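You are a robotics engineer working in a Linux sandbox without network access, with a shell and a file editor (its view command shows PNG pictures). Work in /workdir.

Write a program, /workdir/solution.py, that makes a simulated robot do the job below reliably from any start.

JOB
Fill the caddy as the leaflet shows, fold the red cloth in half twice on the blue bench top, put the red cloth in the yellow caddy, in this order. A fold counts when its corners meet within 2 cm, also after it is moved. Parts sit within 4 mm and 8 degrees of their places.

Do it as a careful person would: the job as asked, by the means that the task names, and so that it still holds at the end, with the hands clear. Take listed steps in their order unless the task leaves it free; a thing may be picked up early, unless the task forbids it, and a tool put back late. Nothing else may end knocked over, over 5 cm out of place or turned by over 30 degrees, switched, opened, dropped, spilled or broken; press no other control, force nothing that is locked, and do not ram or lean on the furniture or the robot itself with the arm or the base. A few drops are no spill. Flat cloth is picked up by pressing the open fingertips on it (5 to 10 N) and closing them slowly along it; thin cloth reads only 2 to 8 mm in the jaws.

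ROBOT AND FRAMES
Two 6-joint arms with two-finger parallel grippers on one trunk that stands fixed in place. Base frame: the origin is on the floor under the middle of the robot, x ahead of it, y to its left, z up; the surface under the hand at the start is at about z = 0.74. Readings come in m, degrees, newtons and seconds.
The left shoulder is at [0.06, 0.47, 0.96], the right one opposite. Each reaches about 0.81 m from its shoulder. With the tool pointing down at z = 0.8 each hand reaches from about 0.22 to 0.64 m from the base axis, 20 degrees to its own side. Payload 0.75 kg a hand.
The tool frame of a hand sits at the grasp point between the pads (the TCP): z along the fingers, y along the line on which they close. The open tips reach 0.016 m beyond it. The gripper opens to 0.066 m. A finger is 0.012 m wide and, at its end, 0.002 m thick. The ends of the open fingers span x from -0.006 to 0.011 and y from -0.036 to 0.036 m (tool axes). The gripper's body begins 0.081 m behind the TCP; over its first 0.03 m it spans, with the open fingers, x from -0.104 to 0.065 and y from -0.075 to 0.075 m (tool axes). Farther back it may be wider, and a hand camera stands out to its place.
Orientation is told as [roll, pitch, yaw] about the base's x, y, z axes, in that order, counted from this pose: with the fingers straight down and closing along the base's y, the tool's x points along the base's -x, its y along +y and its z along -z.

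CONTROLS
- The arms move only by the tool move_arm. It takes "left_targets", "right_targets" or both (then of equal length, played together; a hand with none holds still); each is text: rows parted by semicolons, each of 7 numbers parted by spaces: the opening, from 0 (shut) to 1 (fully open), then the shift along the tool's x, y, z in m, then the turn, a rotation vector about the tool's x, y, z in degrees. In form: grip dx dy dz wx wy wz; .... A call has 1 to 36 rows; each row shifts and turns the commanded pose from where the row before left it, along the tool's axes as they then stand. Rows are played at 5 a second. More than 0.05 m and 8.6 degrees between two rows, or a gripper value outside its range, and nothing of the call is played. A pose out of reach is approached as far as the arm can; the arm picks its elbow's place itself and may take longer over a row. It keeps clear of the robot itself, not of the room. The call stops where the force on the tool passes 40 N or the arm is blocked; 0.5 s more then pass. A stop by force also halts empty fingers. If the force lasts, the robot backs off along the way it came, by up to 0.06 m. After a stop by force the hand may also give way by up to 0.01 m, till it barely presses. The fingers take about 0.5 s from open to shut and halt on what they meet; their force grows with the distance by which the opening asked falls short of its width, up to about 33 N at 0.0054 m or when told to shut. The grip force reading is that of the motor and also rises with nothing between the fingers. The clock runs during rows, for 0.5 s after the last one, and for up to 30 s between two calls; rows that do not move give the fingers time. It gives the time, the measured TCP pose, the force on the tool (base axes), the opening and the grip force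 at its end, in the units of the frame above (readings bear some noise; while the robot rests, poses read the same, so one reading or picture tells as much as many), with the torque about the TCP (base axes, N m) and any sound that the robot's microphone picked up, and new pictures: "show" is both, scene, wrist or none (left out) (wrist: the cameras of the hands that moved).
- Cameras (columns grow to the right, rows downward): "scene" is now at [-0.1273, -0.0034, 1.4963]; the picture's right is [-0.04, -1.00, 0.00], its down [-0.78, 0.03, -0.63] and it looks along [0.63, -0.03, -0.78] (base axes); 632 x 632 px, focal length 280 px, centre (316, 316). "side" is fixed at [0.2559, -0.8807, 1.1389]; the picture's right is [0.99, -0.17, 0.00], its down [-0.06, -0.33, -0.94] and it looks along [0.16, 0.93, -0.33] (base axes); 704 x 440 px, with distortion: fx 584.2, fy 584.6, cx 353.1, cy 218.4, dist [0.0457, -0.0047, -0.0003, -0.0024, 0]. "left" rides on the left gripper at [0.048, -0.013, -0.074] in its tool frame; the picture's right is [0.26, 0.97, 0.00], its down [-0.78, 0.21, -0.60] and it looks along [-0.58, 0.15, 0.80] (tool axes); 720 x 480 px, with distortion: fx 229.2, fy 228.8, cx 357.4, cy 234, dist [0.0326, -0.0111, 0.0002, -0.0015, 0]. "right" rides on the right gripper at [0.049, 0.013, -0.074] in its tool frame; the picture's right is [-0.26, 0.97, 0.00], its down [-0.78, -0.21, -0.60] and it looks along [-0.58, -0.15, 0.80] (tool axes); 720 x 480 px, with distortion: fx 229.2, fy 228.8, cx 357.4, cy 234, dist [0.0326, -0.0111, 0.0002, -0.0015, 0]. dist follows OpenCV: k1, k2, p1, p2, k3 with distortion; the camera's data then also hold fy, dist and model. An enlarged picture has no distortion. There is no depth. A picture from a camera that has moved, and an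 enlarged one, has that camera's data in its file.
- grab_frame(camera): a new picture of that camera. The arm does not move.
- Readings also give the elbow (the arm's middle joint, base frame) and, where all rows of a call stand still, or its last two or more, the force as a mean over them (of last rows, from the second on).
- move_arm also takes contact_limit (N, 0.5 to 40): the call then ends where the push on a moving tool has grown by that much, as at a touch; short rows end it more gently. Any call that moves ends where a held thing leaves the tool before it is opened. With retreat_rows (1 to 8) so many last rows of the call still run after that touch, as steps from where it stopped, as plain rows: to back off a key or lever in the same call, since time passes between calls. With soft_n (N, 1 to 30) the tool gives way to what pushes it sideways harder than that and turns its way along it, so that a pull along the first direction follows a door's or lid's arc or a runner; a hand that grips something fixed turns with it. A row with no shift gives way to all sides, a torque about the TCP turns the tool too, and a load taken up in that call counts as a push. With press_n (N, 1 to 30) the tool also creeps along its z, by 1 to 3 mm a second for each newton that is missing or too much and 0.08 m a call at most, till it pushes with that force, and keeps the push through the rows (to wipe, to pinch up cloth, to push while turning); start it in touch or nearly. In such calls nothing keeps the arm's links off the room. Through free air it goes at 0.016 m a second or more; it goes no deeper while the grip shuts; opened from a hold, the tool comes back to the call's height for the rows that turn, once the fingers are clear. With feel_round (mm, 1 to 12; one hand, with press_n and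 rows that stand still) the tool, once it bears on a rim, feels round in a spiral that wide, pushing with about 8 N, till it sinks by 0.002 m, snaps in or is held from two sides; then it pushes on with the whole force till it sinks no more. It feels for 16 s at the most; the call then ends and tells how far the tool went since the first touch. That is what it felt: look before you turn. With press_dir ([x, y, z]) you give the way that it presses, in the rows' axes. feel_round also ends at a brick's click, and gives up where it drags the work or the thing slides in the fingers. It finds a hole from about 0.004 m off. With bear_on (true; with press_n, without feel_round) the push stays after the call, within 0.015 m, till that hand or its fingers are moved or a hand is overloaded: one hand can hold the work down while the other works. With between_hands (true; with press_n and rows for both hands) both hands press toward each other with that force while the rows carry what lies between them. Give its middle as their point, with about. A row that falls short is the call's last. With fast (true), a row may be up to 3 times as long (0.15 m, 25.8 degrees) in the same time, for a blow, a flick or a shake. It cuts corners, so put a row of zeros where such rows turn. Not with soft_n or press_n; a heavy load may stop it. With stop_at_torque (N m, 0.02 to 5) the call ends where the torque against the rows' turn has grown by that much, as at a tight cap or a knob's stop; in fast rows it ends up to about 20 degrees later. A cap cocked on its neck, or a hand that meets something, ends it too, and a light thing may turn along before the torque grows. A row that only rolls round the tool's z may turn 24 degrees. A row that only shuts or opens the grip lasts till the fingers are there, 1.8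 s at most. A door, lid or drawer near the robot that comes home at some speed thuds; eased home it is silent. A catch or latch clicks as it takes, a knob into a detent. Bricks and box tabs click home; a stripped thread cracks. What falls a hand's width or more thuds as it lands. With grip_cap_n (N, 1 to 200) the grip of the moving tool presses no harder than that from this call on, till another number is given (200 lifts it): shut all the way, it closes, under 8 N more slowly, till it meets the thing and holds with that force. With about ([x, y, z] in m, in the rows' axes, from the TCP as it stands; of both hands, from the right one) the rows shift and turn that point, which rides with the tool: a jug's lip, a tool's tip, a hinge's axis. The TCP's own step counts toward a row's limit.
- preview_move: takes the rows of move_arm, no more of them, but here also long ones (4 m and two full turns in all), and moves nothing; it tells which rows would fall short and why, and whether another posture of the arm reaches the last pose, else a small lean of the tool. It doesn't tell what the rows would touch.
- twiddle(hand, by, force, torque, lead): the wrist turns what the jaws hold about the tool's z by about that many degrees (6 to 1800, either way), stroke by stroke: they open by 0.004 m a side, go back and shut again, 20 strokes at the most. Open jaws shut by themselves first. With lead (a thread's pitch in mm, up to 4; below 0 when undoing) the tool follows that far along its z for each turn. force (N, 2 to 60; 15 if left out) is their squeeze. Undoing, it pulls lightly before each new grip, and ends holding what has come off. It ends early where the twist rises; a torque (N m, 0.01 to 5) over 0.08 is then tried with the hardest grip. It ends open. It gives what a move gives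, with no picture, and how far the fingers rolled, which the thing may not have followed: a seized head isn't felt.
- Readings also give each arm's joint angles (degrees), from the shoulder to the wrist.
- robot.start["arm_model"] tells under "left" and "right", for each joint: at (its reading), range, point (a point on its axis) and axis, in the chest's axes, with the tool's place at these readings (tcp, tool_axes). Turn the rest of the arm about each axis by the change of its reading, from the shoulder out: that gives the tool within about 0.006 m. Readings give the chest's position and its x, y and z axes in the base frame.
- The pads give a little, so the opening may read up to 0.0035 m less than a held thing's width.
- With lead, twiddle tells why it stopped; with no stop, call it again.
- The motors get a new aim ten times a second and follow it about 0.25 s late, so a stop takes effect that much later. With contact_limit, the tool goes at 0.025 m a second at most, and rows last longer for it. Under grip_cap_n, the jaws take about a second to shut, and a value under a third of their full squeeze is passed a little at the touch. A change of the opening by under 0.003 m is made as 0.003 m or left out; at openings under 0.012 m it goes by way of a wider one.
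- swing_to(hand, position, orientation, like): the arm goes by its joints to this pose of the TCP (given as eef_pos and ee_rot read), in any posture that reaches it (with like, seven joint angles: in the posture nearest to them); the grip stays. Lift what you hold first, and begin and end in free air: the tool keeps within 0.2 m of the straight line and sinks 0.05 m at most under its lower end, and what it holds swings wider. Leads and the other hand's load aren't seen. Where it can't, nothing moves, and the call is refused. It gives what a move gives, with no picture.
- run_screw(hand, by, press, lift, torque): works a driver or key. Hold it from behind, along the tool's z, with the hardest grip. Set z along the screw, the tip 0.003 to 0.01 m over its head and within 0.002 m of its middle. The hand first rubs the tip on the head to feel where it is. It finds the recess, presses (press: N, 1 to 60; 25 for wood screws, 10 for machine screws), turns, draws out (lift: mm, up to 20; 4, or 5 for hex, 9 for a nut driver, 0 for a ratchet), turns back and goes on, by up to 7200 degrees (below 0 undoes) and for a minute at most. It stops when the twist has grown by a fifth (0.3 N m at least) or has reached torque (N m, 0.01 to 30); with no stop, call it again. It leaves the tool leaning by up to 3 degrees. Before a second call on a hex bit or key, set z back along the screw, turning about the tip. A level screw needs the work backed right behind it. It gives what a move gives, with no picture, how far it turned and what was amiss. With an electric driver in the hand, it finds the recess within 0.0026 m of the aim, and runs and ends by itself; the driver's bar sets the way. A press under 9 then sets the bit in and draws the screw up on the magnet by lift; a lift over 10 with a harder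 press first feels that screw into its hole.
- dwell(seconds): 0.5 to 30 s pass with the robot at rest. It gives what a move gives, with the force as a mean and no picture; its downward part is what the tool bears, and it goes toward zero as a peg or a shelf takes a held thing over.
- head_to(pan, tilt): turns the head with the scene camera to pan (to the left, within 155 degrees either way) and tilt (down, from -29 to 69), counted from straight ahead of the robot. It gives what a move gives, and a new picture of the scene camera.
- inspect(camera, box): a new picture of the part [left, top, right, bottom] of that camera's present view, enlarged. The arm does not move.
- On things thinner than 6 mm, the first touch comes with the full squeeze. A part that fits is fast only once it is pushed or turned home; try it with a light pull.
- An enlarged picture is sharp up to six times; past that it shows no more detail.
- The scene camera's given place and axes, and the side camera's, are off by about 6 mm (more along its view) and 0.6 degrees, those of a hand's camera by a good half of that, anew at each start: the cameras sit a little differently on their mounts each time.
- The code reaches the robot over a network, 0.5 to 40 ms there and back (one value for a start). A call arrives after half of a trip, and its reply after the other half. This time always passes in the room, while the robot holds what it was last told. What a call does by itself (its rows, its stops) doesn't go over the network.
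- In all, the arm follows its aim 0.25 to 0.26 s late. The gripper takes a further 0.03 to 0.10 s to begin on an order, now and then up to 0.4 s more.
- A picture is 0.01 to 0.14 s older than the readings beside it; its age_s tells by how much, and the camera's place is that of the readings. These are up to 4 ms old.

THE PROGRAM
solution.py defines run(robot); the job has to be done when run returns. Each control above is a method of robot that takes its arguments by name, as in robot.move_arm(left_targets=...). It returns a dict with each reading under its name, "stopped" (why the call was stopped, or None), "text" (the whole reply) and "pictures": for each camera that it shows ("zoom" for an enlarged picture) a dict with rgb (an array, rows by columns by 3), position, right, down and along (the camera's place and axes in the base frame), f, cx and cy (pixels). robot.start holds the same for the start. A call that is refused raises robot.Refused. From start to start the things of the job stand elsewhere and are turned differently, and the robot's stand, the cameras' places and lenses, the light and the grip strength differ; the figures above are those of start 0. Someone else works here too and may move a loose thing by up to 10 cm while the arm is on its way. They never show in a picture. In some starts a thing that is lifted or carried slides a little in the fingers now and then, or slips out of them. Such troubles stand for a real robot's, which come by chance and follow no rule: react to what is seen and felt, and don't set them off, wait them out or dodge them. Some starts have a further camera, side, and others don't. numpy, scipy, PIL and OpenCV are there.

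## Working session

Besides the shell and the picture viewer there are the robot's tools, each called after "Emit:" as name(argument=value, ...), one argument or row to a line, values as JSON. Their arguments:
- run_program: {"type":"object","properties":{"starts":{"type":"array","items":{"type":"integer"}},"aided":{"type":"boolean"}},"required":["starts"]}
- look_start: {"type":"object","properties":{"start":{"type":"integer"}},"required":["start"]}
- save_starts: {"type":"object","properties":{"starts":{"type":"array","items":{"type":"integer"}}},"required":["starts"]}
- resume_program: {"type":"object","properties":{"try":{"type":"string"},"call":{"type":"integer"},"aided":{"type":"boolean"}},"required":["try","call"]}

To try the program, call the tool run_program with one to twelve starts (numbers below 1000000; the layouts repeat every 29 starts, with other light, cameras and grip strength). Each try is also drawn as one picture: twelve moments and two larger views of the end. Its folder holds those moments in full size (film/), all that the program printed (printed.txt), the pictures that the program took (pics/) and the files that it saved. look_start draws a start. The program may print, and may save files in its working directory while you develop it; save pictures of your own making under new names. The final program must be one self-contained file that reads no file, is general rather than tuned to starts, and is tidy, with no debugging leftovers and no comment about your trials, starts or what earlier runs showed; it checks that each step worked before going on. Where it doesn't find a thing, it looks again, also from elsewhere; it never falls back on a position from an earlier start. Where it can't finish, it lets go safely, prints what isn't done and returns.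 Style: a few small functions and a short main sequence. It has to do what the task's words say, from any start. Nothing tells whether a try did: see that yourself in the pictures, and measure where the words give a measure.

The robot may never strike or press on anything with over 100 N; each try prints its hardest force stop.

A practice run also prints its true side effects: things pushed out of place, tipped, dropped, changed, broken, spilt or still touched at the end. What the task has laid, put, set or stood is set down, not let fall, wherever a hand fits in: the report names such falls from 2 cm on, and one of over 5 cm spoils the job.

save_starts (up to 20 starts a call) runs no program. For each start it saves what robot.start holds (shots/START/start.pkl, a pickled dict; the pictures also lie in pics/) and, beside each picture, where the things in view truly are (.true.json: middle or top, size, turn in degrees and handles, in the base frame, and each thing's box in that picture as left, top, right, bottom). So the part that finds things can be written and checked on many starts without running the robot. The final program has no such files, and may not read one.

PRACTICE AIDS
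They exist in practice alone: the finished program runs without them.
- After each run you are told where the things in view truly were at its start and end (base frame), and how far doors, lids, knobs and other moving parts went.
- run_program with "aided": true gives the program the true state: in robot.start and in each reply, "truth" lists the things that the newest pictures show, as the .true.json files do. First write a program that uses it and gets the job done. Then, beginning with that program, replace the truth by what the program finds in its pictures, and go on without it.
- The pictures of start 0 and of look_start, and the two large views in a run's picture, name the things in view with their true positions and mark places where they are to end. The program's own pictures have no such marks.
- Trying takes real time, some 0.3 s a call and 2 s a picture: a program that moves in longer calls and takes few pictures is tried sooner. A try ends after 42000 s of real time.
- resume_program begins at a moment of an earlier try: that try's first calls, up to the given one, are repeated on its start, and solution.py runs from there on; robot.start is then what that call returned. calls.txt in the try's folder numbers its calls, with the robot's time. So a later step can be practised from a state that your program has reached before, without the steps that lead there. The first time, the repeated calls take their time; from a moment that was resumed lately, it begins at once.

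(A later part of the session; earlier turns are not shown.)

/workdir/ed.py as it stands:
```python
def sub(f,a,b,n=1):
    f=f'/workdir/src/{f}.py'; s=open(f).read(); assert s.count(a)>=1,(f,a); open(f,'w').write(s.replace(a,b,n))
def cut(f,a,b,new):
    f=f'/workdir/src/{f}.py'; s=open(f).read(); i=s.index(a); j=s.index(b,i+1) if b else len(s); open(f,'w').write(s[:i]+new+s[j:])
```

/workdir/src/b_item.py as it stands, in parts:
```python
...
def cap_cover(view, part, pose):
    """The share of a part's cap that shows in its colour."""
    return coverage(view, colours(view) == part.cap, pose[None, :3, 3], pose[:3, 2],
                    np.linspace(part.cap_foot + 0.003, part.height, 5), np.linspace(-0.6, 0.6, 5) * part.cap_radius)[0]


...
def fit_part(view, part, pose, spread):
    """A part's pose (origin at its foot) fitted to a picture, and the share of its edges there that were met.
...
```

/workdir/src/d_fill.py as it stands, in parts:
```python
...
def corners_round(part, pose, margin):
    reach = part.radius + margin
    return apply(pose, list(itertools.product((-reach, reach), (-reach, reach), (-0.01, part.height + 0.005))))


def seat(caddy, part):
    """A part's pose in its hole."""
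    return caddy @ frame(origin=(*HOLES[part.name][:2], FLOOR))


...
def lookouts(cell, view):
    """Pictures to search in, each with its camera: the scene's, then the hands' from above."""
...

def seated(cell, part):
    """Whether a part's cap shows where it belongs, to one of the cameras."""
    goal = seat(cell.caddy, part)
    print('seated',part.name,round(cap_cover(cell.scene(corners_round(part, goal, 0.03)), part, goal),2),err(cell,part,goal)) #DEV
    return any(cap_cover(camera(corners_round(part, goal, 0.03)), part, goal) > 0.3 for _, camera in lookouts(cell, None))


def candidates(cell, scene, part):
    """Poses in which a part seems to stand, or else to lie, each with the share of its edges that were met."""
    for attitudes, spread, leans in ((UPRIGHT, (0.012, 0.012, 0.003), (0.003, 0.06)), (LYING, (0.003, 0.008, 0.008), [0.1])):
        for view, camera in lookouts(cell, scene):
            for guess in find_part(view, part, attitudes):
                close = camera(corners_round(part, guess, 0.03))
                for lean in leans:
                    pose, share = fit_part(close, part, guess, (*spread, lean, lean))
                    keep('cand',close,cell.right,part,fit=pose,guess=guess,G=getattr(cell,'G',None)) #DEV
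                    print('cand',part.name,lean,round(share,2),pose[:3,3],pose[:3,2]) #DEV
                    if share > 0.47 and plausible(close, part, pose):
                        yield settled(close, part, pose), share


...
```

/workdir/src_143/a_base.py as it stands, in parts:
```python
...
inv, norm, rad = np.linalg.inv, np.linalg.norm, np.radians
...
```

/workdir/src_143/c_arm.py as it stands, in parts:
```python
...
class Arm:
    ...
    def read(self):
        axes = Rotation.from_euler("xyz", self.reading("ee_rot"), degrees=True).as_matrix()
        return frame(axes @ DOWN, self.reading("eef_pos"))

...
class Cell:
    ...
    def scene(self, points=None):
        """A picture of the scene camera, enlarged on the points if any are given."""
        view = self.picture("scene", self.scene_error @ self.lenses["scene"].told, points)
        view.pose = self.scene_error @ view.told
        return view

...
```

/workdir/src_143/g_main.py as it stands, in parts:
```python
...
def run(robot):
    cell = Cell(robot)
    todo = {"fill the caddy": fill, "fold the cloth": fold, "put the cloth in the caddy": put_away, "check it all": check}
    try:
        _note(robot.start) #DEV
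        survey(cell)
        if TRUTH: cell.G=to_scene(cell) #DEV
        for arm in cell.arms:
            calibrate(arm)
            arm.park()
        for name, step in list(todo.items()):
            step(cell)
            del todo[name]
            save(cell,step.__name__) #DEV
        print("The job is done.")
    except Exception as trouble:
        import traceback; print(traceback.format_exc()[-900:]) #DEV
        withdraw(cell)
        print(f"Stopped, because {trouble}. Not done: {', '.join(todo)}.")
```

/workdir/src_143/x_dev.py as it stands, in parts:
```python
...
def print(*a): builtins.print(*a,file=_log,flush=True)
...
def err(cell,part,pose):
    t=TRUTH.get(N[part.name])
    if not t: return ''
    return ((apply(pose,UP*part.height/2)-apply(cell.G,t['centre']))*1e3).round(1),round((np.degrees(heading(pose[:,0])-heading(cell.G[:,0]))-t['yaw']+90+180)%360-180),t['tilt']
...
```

```bash
cd /workdir && cat > p11.py <<'E'
from ed import *
cut('d_fill','def seated','def candidates','''def seated(cell, part):
    """Whether a part shows where it belongs: its cap to the scene camera, or else its outline to any."""
    goal = seat(cell.caddy, part)
    print('seated',part.name,round(cap_cover(cell.scene(corners_round(part, goal, 0.03)), part, goal),2),err(cell,part,goal)) #DEV
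    for _, camera in lookouts(cell, None):
        view = camera(corners_round(part, goal, 0.03))
        if camera == cell.scene and cap_cover(view, part, goal) > 0.3:
            return True
        pose, share = fit_part(view, part, goal, (0.004, 0.004, 0.003, 0.003, 0.003))
        print('  outline',round(share,2),round(cap_cover(view, part, pose),2)) #DEV
        if share > 0.42 and cap_cover(view, part, pose) > 0.1:
            return True
    return False


''')
E
python3 p11.py; for s in 289 291; do grep -E '^(Q|drawn|L |C |F |  tool|offset|drift)' runs/144_start$s/log.txt | cut -c1-170; echo; done
```

```text
C see 449.2 [246, 330, 1] rel [[37, -381, 1], [335, -361, 0], [298, 19, 0]] S 492 pairs 299 299 0.743 1.0 
C see 450.3 [246, 330, 1] rel [[37, -381, 1], [335, -361, 0], [298, 19, 0]] S 492 pairs 299 299 0.743 1.0 
Q | t6 4 [21, 20] =4 g20 | t6 10 [22, 17] =6 g20
drawn [20, 19]
L hang left [-6, 25, -130] [18, 12, -124] right [18, 1, -132] [24, -11, -128] pairs 28 14 bend [0.52, 0.63]
L down left [117, 31, -10] [129, 17, -9] right [124, 3, -10] [128, -9, -9] pairs 18 13 bend [0.24, 0.71]
C see 502.6 [455, 400, 1] rel [[9, -383, 0], [13, -395, 1], [11, -14, 1]] S 395 pairs 18 13 0.758 0.55 
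C see 504.4 [455, 400, 1] rel [[9, -383, 0], [13, -395, 1], [11, -14, 1]] S 395 pairs 18 13 0.758 0.55 
C see 530.6 [455, 400, 1] rel [[9, -383, 0], [13, -395, 1], [11, -14, 1]] S 395 pairs 18 13 0.758 0.55 
F edge [[-16, 2, 1], [-5, -12, 2], [-10, -381, 1], [-6, -393, 2]] d [-3, 382] S 395 0.0655
C see 546.7 [438, 651, -12] rel [[-3, -379, 13], [1, -391, 14], [10, -10, 13]] S 391 pairs 19 13 0.758 0.54 
F edge [[-16, -1, -12], [-5, -11, 1], [-10, -380, 1], [-6, -392, 2]] d [-2, 380] S 391 0.0655
F shut [[-19, -2, 17], [-6, -9, 11], [-9, -376, 1], [-5, -388, 2]] d [-5, 376] S 386 0.0023
  tool [[-43, 15, -21], [-55, -269, 223], [-59, -279, 230], [-56, 14, -12]] 0.0023 33.2
offset [0, 6, 0]
drift [3, 3, 0] [2, 9, 0] 0.392
F mid [[-19, -338, 72], [-12, -350, 45], [-9, -376, 1], [-5, -388, 2]] d [-8, 38] S 87 0.002
drift [3, 3, 0] [2, 9, 0] 0.392
drift [3, 3, 0] [2, 8, 0] 0.392
drift [3, 3, 0] [2, 7, 0] 0.392
drift [3, 3, 0] [2, 7, 0] 0.392
F laid [[-13, -376, 30], [-3, -379, 16], [-9, -377, 1], [-6, -391, 1]] d [-1, 6] S 33 0.002
F fold2 [[-7, -374, 19], [0, -375, 5], [-11, -372, 1], [-9, -386, 2]] d [6, 5] S 21 0.0265
C see 583.9 [437, 278, 19] rel [[-4, 2, -18], [-2, -12, -17], [7, -1, -14]] S 21 pairs 16 14 0.772 0.29 
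C see 744.7 [437, 278, 19] rel [[-4, 2, -18], [-2, -12, -17], [7, -1, -14]] S 21 pairs 16 14 0.772 0.29 
C see 769.7 [349, 445, 19] rel [[-1, -3, -18], [-4, 11, -17], [-11, 0, -14]] S 21 pairs 18 14 0.77 0.29 
C see 798.5 [349, 445, 19] rel [[-1, -3, -18], [-4, 11, -17], [-11, 0, -14]] S 21 pairs 18 14 0.77 0.29 
F edge [[9, -12, 19], [-2, -11, 5], [7, -14, 1], [5, 0, 2]] d [-3, -4] S 21 0.0659
C see 813.5 [341, 642, 4] rel [[5, -2, -12], [1, 11, -14], [-6, 4, -2]] S 18 pairs 7 14 0.771 0.28 
F edge [[2, -13, 4], [-4, -9, 2], [7, -15, -8], [4, -2, -10]] d [-6, -2] S 18 0.0659
F shut [[27, -9, 20], [0, -9, 31], [9, -14, 22], [9, -1, 28]] d [5, -1] S 29 0.0039
  tool [[-13, 2, -21], [3, 5, -30], [-6, 5, -41], [5, 3, -43]] 0.0039 33.4
C hang 830.1 [483, 533, 260] rel [[-17, -6, 6], [-15, 3, 18], [-21, -8, 20]] S 30 pairs 30 15 1.02 0.13 
  tool [[-15, 2, -18], [1, 6, -28], [-8, 5, -40], [4, 1, -41]] 0.0039 32.9
C over 837.5 [423, -179, 237] rel [[-18, -2, 3], [-16, 12, 9], [-27, 5, 12]] S 30 pairs 30 15 0.989 0.15 ('inF', [126, -137], [[222, -133], [156, -94], [44, -183], [176, 
C laid 842.5 [322, -59, 35] rel [[-18, -5, 8], [-15, 4, 19], [-24, -5, 20]] S 32 pairs 32 15 0.795 0.26 ('inF', [23, -24], [[165, -166], [143, 14], [14, -28], [4, -160]])
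C in 849.8 [306, -54, 14] rel [[-17, 4, -8], [-18, 18, -7], [-25, 6, -4]] S 26 pairs 26 14 0.775 0.28 ('inF', [6, -11], [[165, -167], [144, 15], [3, 0], [4, -161]])
C see 851.1 [306, -54, 14] rel [[-17, 4, -8], [-18, 18, -7], [-25, 6, -4]] S 26 pairs 26 14 0.775 0.28 
C bay 851.1 [306, -54, 14] rel [[-17, 4, -8], [-18, 18, -7], [-25, 6, -4]] S 26 pairs 26 14 0.775 0.28 ('inF', [-69, 80], [[90, -76], [68, 105], [-73, 91], [-71, -70]])
C see 980.9 [683, -414, 14] rel [[18, 5, -8], [21, -12, -8], [24, 2, -4]] S 25 pairs 24 17 0.772 0.29 
C bay 980.9 [683, -414, 14] rel [[18, 5, -8], [21, -12, -8], [24, 2, -4]] S 25 pairs 24 17 0.772 0.29 ('inF', [-75, 79], [[-77, 91], [-72, -70], [93, -70], [63, 112]])

C see 375.2 [223, 431, 1] rel [[67, -377, 1], [363, -333, 0], [296, 43, 0]] S 492 pairs 299 299 0.743 1.0 
C see 376.2 [223, 431, 1] rel [[67, -377, 1], [363, -333, 0], [296, 43, 0]] S 492 pairs 299 299 0.743 1.0 
C see 391.6 [246, 391, 1] rel [[-2, -380, 1], [293, -392, 0], [298, -10, 0]] S 489 pairs 298 295 0.743 1.0 
Q | t6 19 [27, 19] =10 g20 | t8 2 [19, 22] =5 g23
drawn [27, 18]
L hang left [4, 21, -129] [20, 8, -122] right [16, -6, -132] [42, -19, -116] pairs 22 33 bend [0.52, 0.61]
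L down left [116, 23, -9] [122, 11, -8] right [126, -2, -9] [127, -15, -8] pairs 13 13 bend [0.23, 0.66]
C see 450.6 [452, 391, 1] rel [[12, -381, 0], [12, -394, 1], [6, -12, 1]] S 394 pairs 13 13 0.759 0.53 
C see 452.4 [452, 391, 1] rel [[12, -381, 0], [12, -394, 1], [6, -12, 1]] S 394 pairs 13 13 0.759 0.53 
C see 472.8 [452, 391, 1] rel [[12, -381, 0], [12, -394, 1], [6, -12, 1]] S 394 pairs 13 13 0.759 0.53 
F edge [[-15, -4, 1], [-9, -16, 2], [-6, -385, 1], [-6, -398, 2]] d [-6, 381] S 394 0.0655
C see 495.2 [435, 755, -12] rel [[10, -377, 13], [10, -390, 14], [6, -8, 12]] S 390 pairs 16 13 0.759 0.52 
F edge [[-16, -8, -12], [-10, -16, 0], [-9, -385, 1], [-9, -398, 2]] d [-4, 379] S 390 0.0655
F shut [[-18, -8, 20], [-11, -17, 15], [-9, -385, 1], [-9, -397, 2]] d [-6, 378] S 389 0.0031
  tool [[-40, 11, -19], [-49, -276, 227], [-49, -286, 234], [-47, 7, -9]] 0.0031 32.2
offset [3, 0, 0]
drift [0, 0, 0] [3, 0, 0] 0.392
F mid [[-16, -348, 64], [-15, -353, 45], [-9, -384, 1], [-9, -397, 2]] d [-7, 40] S 79 0.0023
drift [0, 0, 0] [3, 1, 0] 0.392
drift [0, 0, 0] [3, 0, 0] 0.392
drift [0, 0, 0] [3, 0, 0] 0.392
drift [0, 0, 0] [3, -1, 0] 0.392
F laid [[-15, -391, 25], [-11, -389, 13], [-9, -386, 1], [-9, -398, 2]] d [-4, 2] S 25 0.0023
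F fold2 [[-14, -396, 12], [-8, -390, 5], [-9, -386, 1], [-9, -399, 2]] d [-2, -1] S 16 0.0265
C see 531.5 [440, 367, 12] rel [[5, 10, -11], [5, -3, -10], [6, 6, -7]] S 16 pairs 11 13 0.773 0.27 
C see 633.0 [440, 367, 12] rel [[5, 10, -11], [5, -3, -10], [6, 6, -7]] S 16 pairs 11 13 0.773 0.27 
C see 655.2 [340, 553, 10] rel [[-3, -11, -9], [-5, 1, -8], [-4, -7, -5]] S 15 pairs 9 12 0.772 0.27 
C see 682.9 [340, 553, 10] rel [[-3, -11, -9], [-5, 1, -8], [-4, -7, -5]] S 15 pairs 9 12 0.772 0.27 
F edge [[-1, -8, 10], [-5, -15, 5], [-5, -19, 1], [-6, -7, 2]] d [2, 1] S 15 0.0659
C see 698.2 [337, 754, 4] rel [[-2, -12, -10], [-4, -2, -15], [-3, -7, -3]] S 16 pairs 8 11 0.773 0.27 
F edge [[-3, -12, 4], [-6, -19, 1], [-5, -24, -6], [-7, -14, -11]] d [2, 3] S 16 0.0659
F shut [[-7, -12, 41], [-8, -18, 37], [-9, -23, 28], [-8, -13, 34]] d [1, 3] S 17 0.0039
  tool [[11, -3, -52], [20, 5, -40], [12, 3, -49], [16, -1, -47]] 0.0039 33.0
C hang 714.4 [446, 632, 273] rel [[-8, -5, -13], [-5, 3, -6], [-4, -4, -5]] S 16 pairs 8 11 1.013 0.13 
  tool [[9, -1, -49], [19, 7, -39], [10, 6, -46], [15, 1, -45]] 0.0035 33.3
C over 722.1 [384, -165, 249] rel [[-5, -10, -12], [-3, 0, -7], [-3, -5, -4]] S 16 pairs 7 11 0.989 0.14 ('inF', [106, -133], [[210, -110], [39, -169], [37, -198], [188, 
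C laid 726.5 [285, -68, 60] rel [[-9, -7, -12], [-4, 2, -2], [-5, -4, -2]] S 17 pairs 7 14 0.8 0.24 ('inF', [10, -29], [[152, -154], [122, 22], [11, -25], [7, -164]])
C in 731.9 [260, -48, 26] rel [[-3, -17, -8], [-1, -4, -2], [-1, -6, 0]] S 19 pairs 6 14 0.778 0.25 ('inF', [-11, -13], [[154, -155], [122, 22], [-10, -6], [7, -165]])
C see 733.1 [260, -48, 26] rel [[-3, -17, -8], [-1, -4, -2], [-1, -6, 0]] S 19 pairs 6 14 0.778 0.25 
C bay 733.1 [260, -48, 26] rel [[-3, -17, -8], [-1, -4, -2], [-1, -6, 0]] S 19 pairs 6 14 0.778 0.25 ('inF', [-83, 75], [[82, -67], [50, 109], [-81, 81], [-65, -78]])
C see 807.9 [660, -291, 20] rel [[3, 17, -14], [3, 6, -12], [1, 8, -8]] S 22 pairs 11 11 0.777 0.25 
C bay 807.9 [660, -291, 20] rel [[3, 17, -14], [3, 6, -12], [1, 8, -8]] S 22 pairs 11 11 0.777 0.25 ('inF', [-84, 77], [[-82, 84], [-64, -78], [83, -67], [53, 111]])
```

```bash
cd /workdir && for r in 134 136 137 138; do python3 sm.py $r | sed -E 's/\{[^}]*\}//g; s/<[^>]*>//g; s/ [%~][a-z]{2}[-+0-9]+//g; s/The job is done.//; s/FILL@[0-9]+//' | cut -c1-150; done
```

```text
236 L4     Stopped, because the step 'first fold' doesn't work
240 L8    Q-10/-3 f1:13/10 d[2,1] f2:11 2h turn:12 hang:15 laid:15 in:13 bay:13 3h   1h   1h   1h   1h   1h   Stopped, because the caddy doesn't slide
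241 L9   Q-8/-2 f1:14/11 d[-3,-2] f2:17 4h turn:16 hang:13 laid:14 in:12 bay:12 2h bay:11 
242 L10   Q0/0 f1:18/18 d[0,3] f2:18 2h turn:18 hang:14 laid:15 in:14 bay:14 2h bay:16 
243 L11   Q0/6 f1:12/12 d[2,3] f2:11 2h turn:12 hang:12 laid:13 in:11 bay:11 1h Stopped, because the caddy isn't seen
244 L12   Q2/0 f1:17/14 d[-3,-6] f2:22 1h turn:22 hang:24 laid:24 in:20 bay:20 1h bay:20 
245 L13   Q2/5 f1:10/10 d[-1,4] f2:14 2h turn:11 hang:9 laid:9 in:9 bay:9 3h bay:12 
246 L14   Q5/8 f1:11/12 d[2,-1] f2:13 2h turn:12 hang:15 laid:15 in:14 bay:14 1h bay:14 
247 L15    Q-11/-6 f1:12/10 d[3,-1] f2:12 1h turn:10 hang:12 laid:11 in:10 bay:10 1h bay:12 
248 L16   Q10/7 f1:14/11 d[7,2] f2:14 2h turn:13 hang:14 laid:15 in:11 bay:11 2h bay:10 
249 L17   Q3/5 f1:10/10 d[0,3] f2:10 2h turn:9 hang:11 laid:12 in:9 bay:9 2h bay:13 
250 L18     Q2/-2 f1:15/16 d[-4,-1] f2:18 2h turn:18 hang:19 laid:17 in:15 bay:15 2h bay:15 
240 L8   Q-8/-2 f1:14/12 d[2,3] f2:14 2h turn:13 hang:11 laid:11 in:13 bay:13 3h bay:14 
243 L11   Q0/3 f1:14/11 d[2,7] f2:15 2h turn:14 hang:11 laid:11 in:12 bay:12 2h bay:13 
251 L19       Q-7/-3  Q-4/0 f1:17/14 d[-4,-7] f2:20 3h turn:19 hang:22 laid:22 in:20 bay:20 3h bay:22 
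252 L20  Q-5/-2 f1:15/18 d[2,0] f2:17 3h turn:18 hang:17 laid:17 in:14 bay:14 2h bay:12 
253 L21   Q-2/-1 f1:13/13 d[3,-2] f2:13 1h turn:13 hang:15 laid:15 in:11 bay:11 1h bay:9 
254 L22   Q-4/-3 f1:11/10 d[2,-2] f2:13 4h turn:11 hang:14 laid:14 in:10 bay:10 2h bay:13 
255 L23    Q-3/0 f1:13/12 d[0,-9] f2:22 1h turn:21 hang:23 laid:22 in:19 bay:19 1h bay:18 
256 L24   Q-18/-4 f1:11/9 d[2,1] f2:10 1h turn:10 hang:11 laid:11 in:9 bay:9 2h bay:11 
257 L25  Q0/0 f1:14/13 d[-19,86] f2:180 2h turn:182 hang:175 laid:145 in:162 bay:162 2h bay:166 
258 L26    Q-3/3 f1:13/11 d[0,10] f2:35 1h turn:25 hang:13 laid:12 in:12 bay:12 1h bay:12 
259 L27  Q-11/3 f1:13/9 d[-1,2] f2:10 3h turn:10 hang:13 laid:14 in:10 bay:10 3h bay:10 
260 L28   Q29/-5 f1:36/7 d[-14,-3] f2:36 2h turn:36 hang:35 laid:34 in:37 bay:37 3h  1h bay:34 
261 L0   Q-1/1 f1:14/14 d[-3,3] f2:13 2h turn:13 hang:14 laid:16 in:21 bay:21 3h bay:18 
262 L1   Q-3/-4 f1:14/12 d[-1,0] f2:12 3h turn:12 hang:14 laid:15 in:10 bay:10 3h bay:12 
263 L2   Q-6/-2 f1:11/10 d[1,-1] f2:12 2h turn:11 hang:12 laid:12 in:8 bay:8 1h bay:10 
264 L3   Q4/9 f1:13/10 d[-1,-1] f2:14 2h turn:12 hang:15 laid:14  bay:13 2h bay:16 
266 L5   Q8/2 f1:12/10 d[1,1] f2:11 1h turn:11 hang:15 laid:15 in:11 bay:11 2h bay:11 
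267 L6   Q3/1 f1:12/12 d[-2,2] f2:12 1h turn:13 hang:12 laid:12 in:17 bay:17 1h bay:14 
268 L7   Q2/3 f1:12/11 d[1,5] f2:15 2h turn:15 hang:13 laid:14 in:15 bay:15 1h bay:15 
269 L8   Q-5/-5 f1:12/10 d[-3,-1] f2:11 2h turn:12 hang:16 laid:15 in:9 bay:9 3h bay:9 
270 L9    Q-5/-2 f1:14/15 d[1,-2] f2:15 3h turn:14 hang:15 laid:14 in:13 bay:13 2h bay:13 
271 L10      Stopped, because not in its hole: thermometer
272 L11    Q0/1 f1:13/11 d[-3,1] f2:14 2h turn:12 hang:13 laid:12 in:9 bay:9 2h bay:10 
273 L12    Q-6/-5 f1:13/14 d[1,0] f2:14 1h turn:14 hang:16 laid:14 in:14 bay:14 1h bay:15 
258 L26  Q1/0 f1:14/13 d[0,-1] f2:15 1h turn:15 hang:17 laid:18 in:15 bay:15 1h bay:16 
266 L5   Q7/-1 f1:15/15 d[2,-2] f2:16 2h turn:16 hang:17 laid:16 in:15 bay:15 1h bay:15 
271 L10        Stopped, because not in its hole: thermometer
272 L11    Q-1/0 f1:13/11 d[-1,0] f2:11 1h turn:12 hang:14 laid:13 in:10 bay:10 1h bay:10 
273 L12   Q-2/-5 f1:16/16 d[-2,-1] f2:18 1h turn:19 hang:18 laid:19 in:18 bay:18 1h bay:18 
274 L13   Q1/2 f1:12/10 d[-1,5] f2:14 2h turn:14 hang:13 laid:13 in:16 bay:16 2h bay:19 
275 L14   Q3/0 f1:14/12 d[-1,1] f2:13 2h turn:13 hang:14 laid:14 in:13 bay:13 2h bay:13 
276 L15   Q-7/-5 f1:11/11 d[4,1] f2:10 1h turn:11 hang:12 laid:11 in:11 bay:11 1h bay:11 
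277 L16   Q5/5 f1:15/13 d[-2,1] f2:14 2h turn:14 hang:15 laid:14 in:20 bay:20 2h bay:14 
278 L17   Q5/3 f1:11/16 d[2,2] f2:15 2h turn:14 hang:16 laid:16 in:13 bay:13 2h bay:13 
279 L18  Stopped, because not in its hole: marker
280 L19   Q-8/-1 f1:13/11 d[-1,5] f2:15 4h turn:16 hang:14 laid:14 in:16 bay:16 2h bay:16 
```

```bash
cd /workdir && cat > st11.py <<'E'
import glob,re,numpy as np,itertools
R=[];E=[]
for f in sorted(glob.glob('runs/1[3-9][0-9]_*/log.txt')):
    if f[5:8] not in '134 136 137 138 144 145 146 147': continue
    t=open(f).read(); m=re.findall(r'F fold2 (\[\[.*?\]\])',t); b=re.findall(r'C bay \S+ \[.*?\] rel (\[\[.*?\]\])',t)
    if m and b:
        c=np.array(eval(m[-1]),float)
        if np.ptp(c[:,:2],axis=0).max()<26: R.append(c-c.mean(0)); e=np.array([[0,0,0]]+eval(b[0]),float)[[0,3,1,2]]*[-1,-1,1]; E.append(e-e.mean(0))
np.set_printoptions(precision=1,suppress=True)
for R in (np.array(R),np.array(E)):
  print(len(R)); print(R.mean(0),R.std(0))
  def S(R): return np.linalg.norm(R[:,:,None]-R[:,None],axis=-1).max((1,2))
  for a in (-2,-1,0,1,2,3,4):
    D=np.array([[-1.06,-.83,0],[1.06,.83,0],[1.06,-.83,0],[-1.06,.83,0]])*a
    for sg in (1,-1):
        s=S(R+D*[sg,1,1]); print(a,sg,s.mean().round(1),np.percentile(s,[75,90,97]),end=' | ')
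    print()
E
python3 st11.py
```

```text
53
[[-1.4 -2.7  4.6]
 [ 1.8  3.6  0.4]
 [-0.7  5.4 -3.2]
 [ 0.4 -6.3 -1.9]] [[2.2 2.7 2.9]
 [1.8 1.6 1. ]
 [2.6 2.1 1. ]
 [2.1 1.5 1.1]]
-2 1 17.2 [17.9 20.1 23.1] | -2 -1 16.8 [17.9 21.5 23.3] | 
-1 1 15.5 [15.8 19.4 21.7] | -1 -1 15.4 [16.  19.7 22.3] | 
0 1 14.6 [15.3 18.1 21.7] | 0 -1 14.6 [15.3 18.1 21.7] | 
1 1 14.5 [15.6 19.2 22.3] | 1 -1 14.4 [15.3 17.9 21.1] | 
2 1 15.3 [16.9 20.3 23.2] | 2 -1 14.8 [15.7 18.2 20.8] | 
3 1 16.9 [18.7 21.9 24.1] | 3 -1 15.7 [16.4 19.3 21.3] | 
4 1 19.0 [20.6 23.4 25.8] | 4 -1 17.0 [17.9 19.9 22.1] | 
53
[[-0.4 -1.6  3.6]
 [-0.3  2.7  0.9]
 [ 0.3  4.7 -2.9]
 [ 0.4 -5.9 -1.6]] [[3.1 3.  2.2]
 [2.2 1.8 0.8]
 [2.4 2.5 0.9]
 [1.8 2.  1. ]]
-2 1 16.0 [18.1 19.  20.8] | -2 -1 15.9 [18.8 20.9 23. ] | 
-1 1 14.5 [16.3 19.2 20.1] | -1 -1 14.4 [17.  19.5 21.7] | 
0 1 13.5 [15.4 19.  20.6] | 0 -1 13.5 [15.4 19.  20.6] | 
1 1 13.2 [14.9 19.4 21.7] | 1 -1 13.4 [14.7 18.8 19.7] | 
2 1 13.6 [15.5 20.1 23. ] | 2 -1 13.9 [15.6 18.6 19.1] | 
3 1 14.7 [16.6 21.2 24.3] | 3 -1 15.0 [16.3 18.6 19.1] | 
4 1 16.2 [18.  22.5 25.8] | 4 -1 16.7 [18.  19.5 20.2] | 
```

```bash
cd /workdir && ./mkf.sh && python3 -c "compile(open('solution.py').read(),'s','exec')" && sed -n '/^def sight_held/,/^def sight_hole/p' src/d_fill.py | grep -v DEV
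```

```text
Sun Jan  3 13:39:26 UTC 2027
def sight_held(arm, part, sightings, hole=()):
    """Measure how the part lies in the fingers, in a picture that also holds the points round its hole.
    Reflections and edges behind it can mislead, so of the weighted sightings the one nearest to the others counts."""
    hand, weight = arm.hand(), 1
    view = arm.look([*corners_round(part, hand @ arm.held, 0.02), *hole])
    pose, share = fit_part(view, part, hand @ arm.held, (0.004, 0.004, 0.004, 0.03, 0.03))
    slid, more = max((fit_part(view, part, hand @ arm.held, (0.008, 0.008, 0.02, lean, lean)) for lean in (0.03, 0.25)),
                     key=lambda fit: fit[1])
    if max(share, more) < 0.45:
        raise Trouble(f"the {part.name} isn't seen in the fingers")
    if more > share + 0.12:
        pose, sightings[:] = slid, [(inv(hand) @ slid, 0)]
    if part.shiny and len(hole):
        pose, clearness = fit_foot(view, part, pose, (hand @ sightings[-1][0])[:3, 3])
        weight = (clearness / 0.085) ** 2
    sightings.insert(0, (inv(hand) @ pose, weight))
    arm.held = min((held for held, _ in sightings),
                   key=lambda held: sum(weight * norm((held - other)[:3, 3]) for other, weight in sightings))
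    return view


def sight_hole(arm, part, goal, sightings):
```

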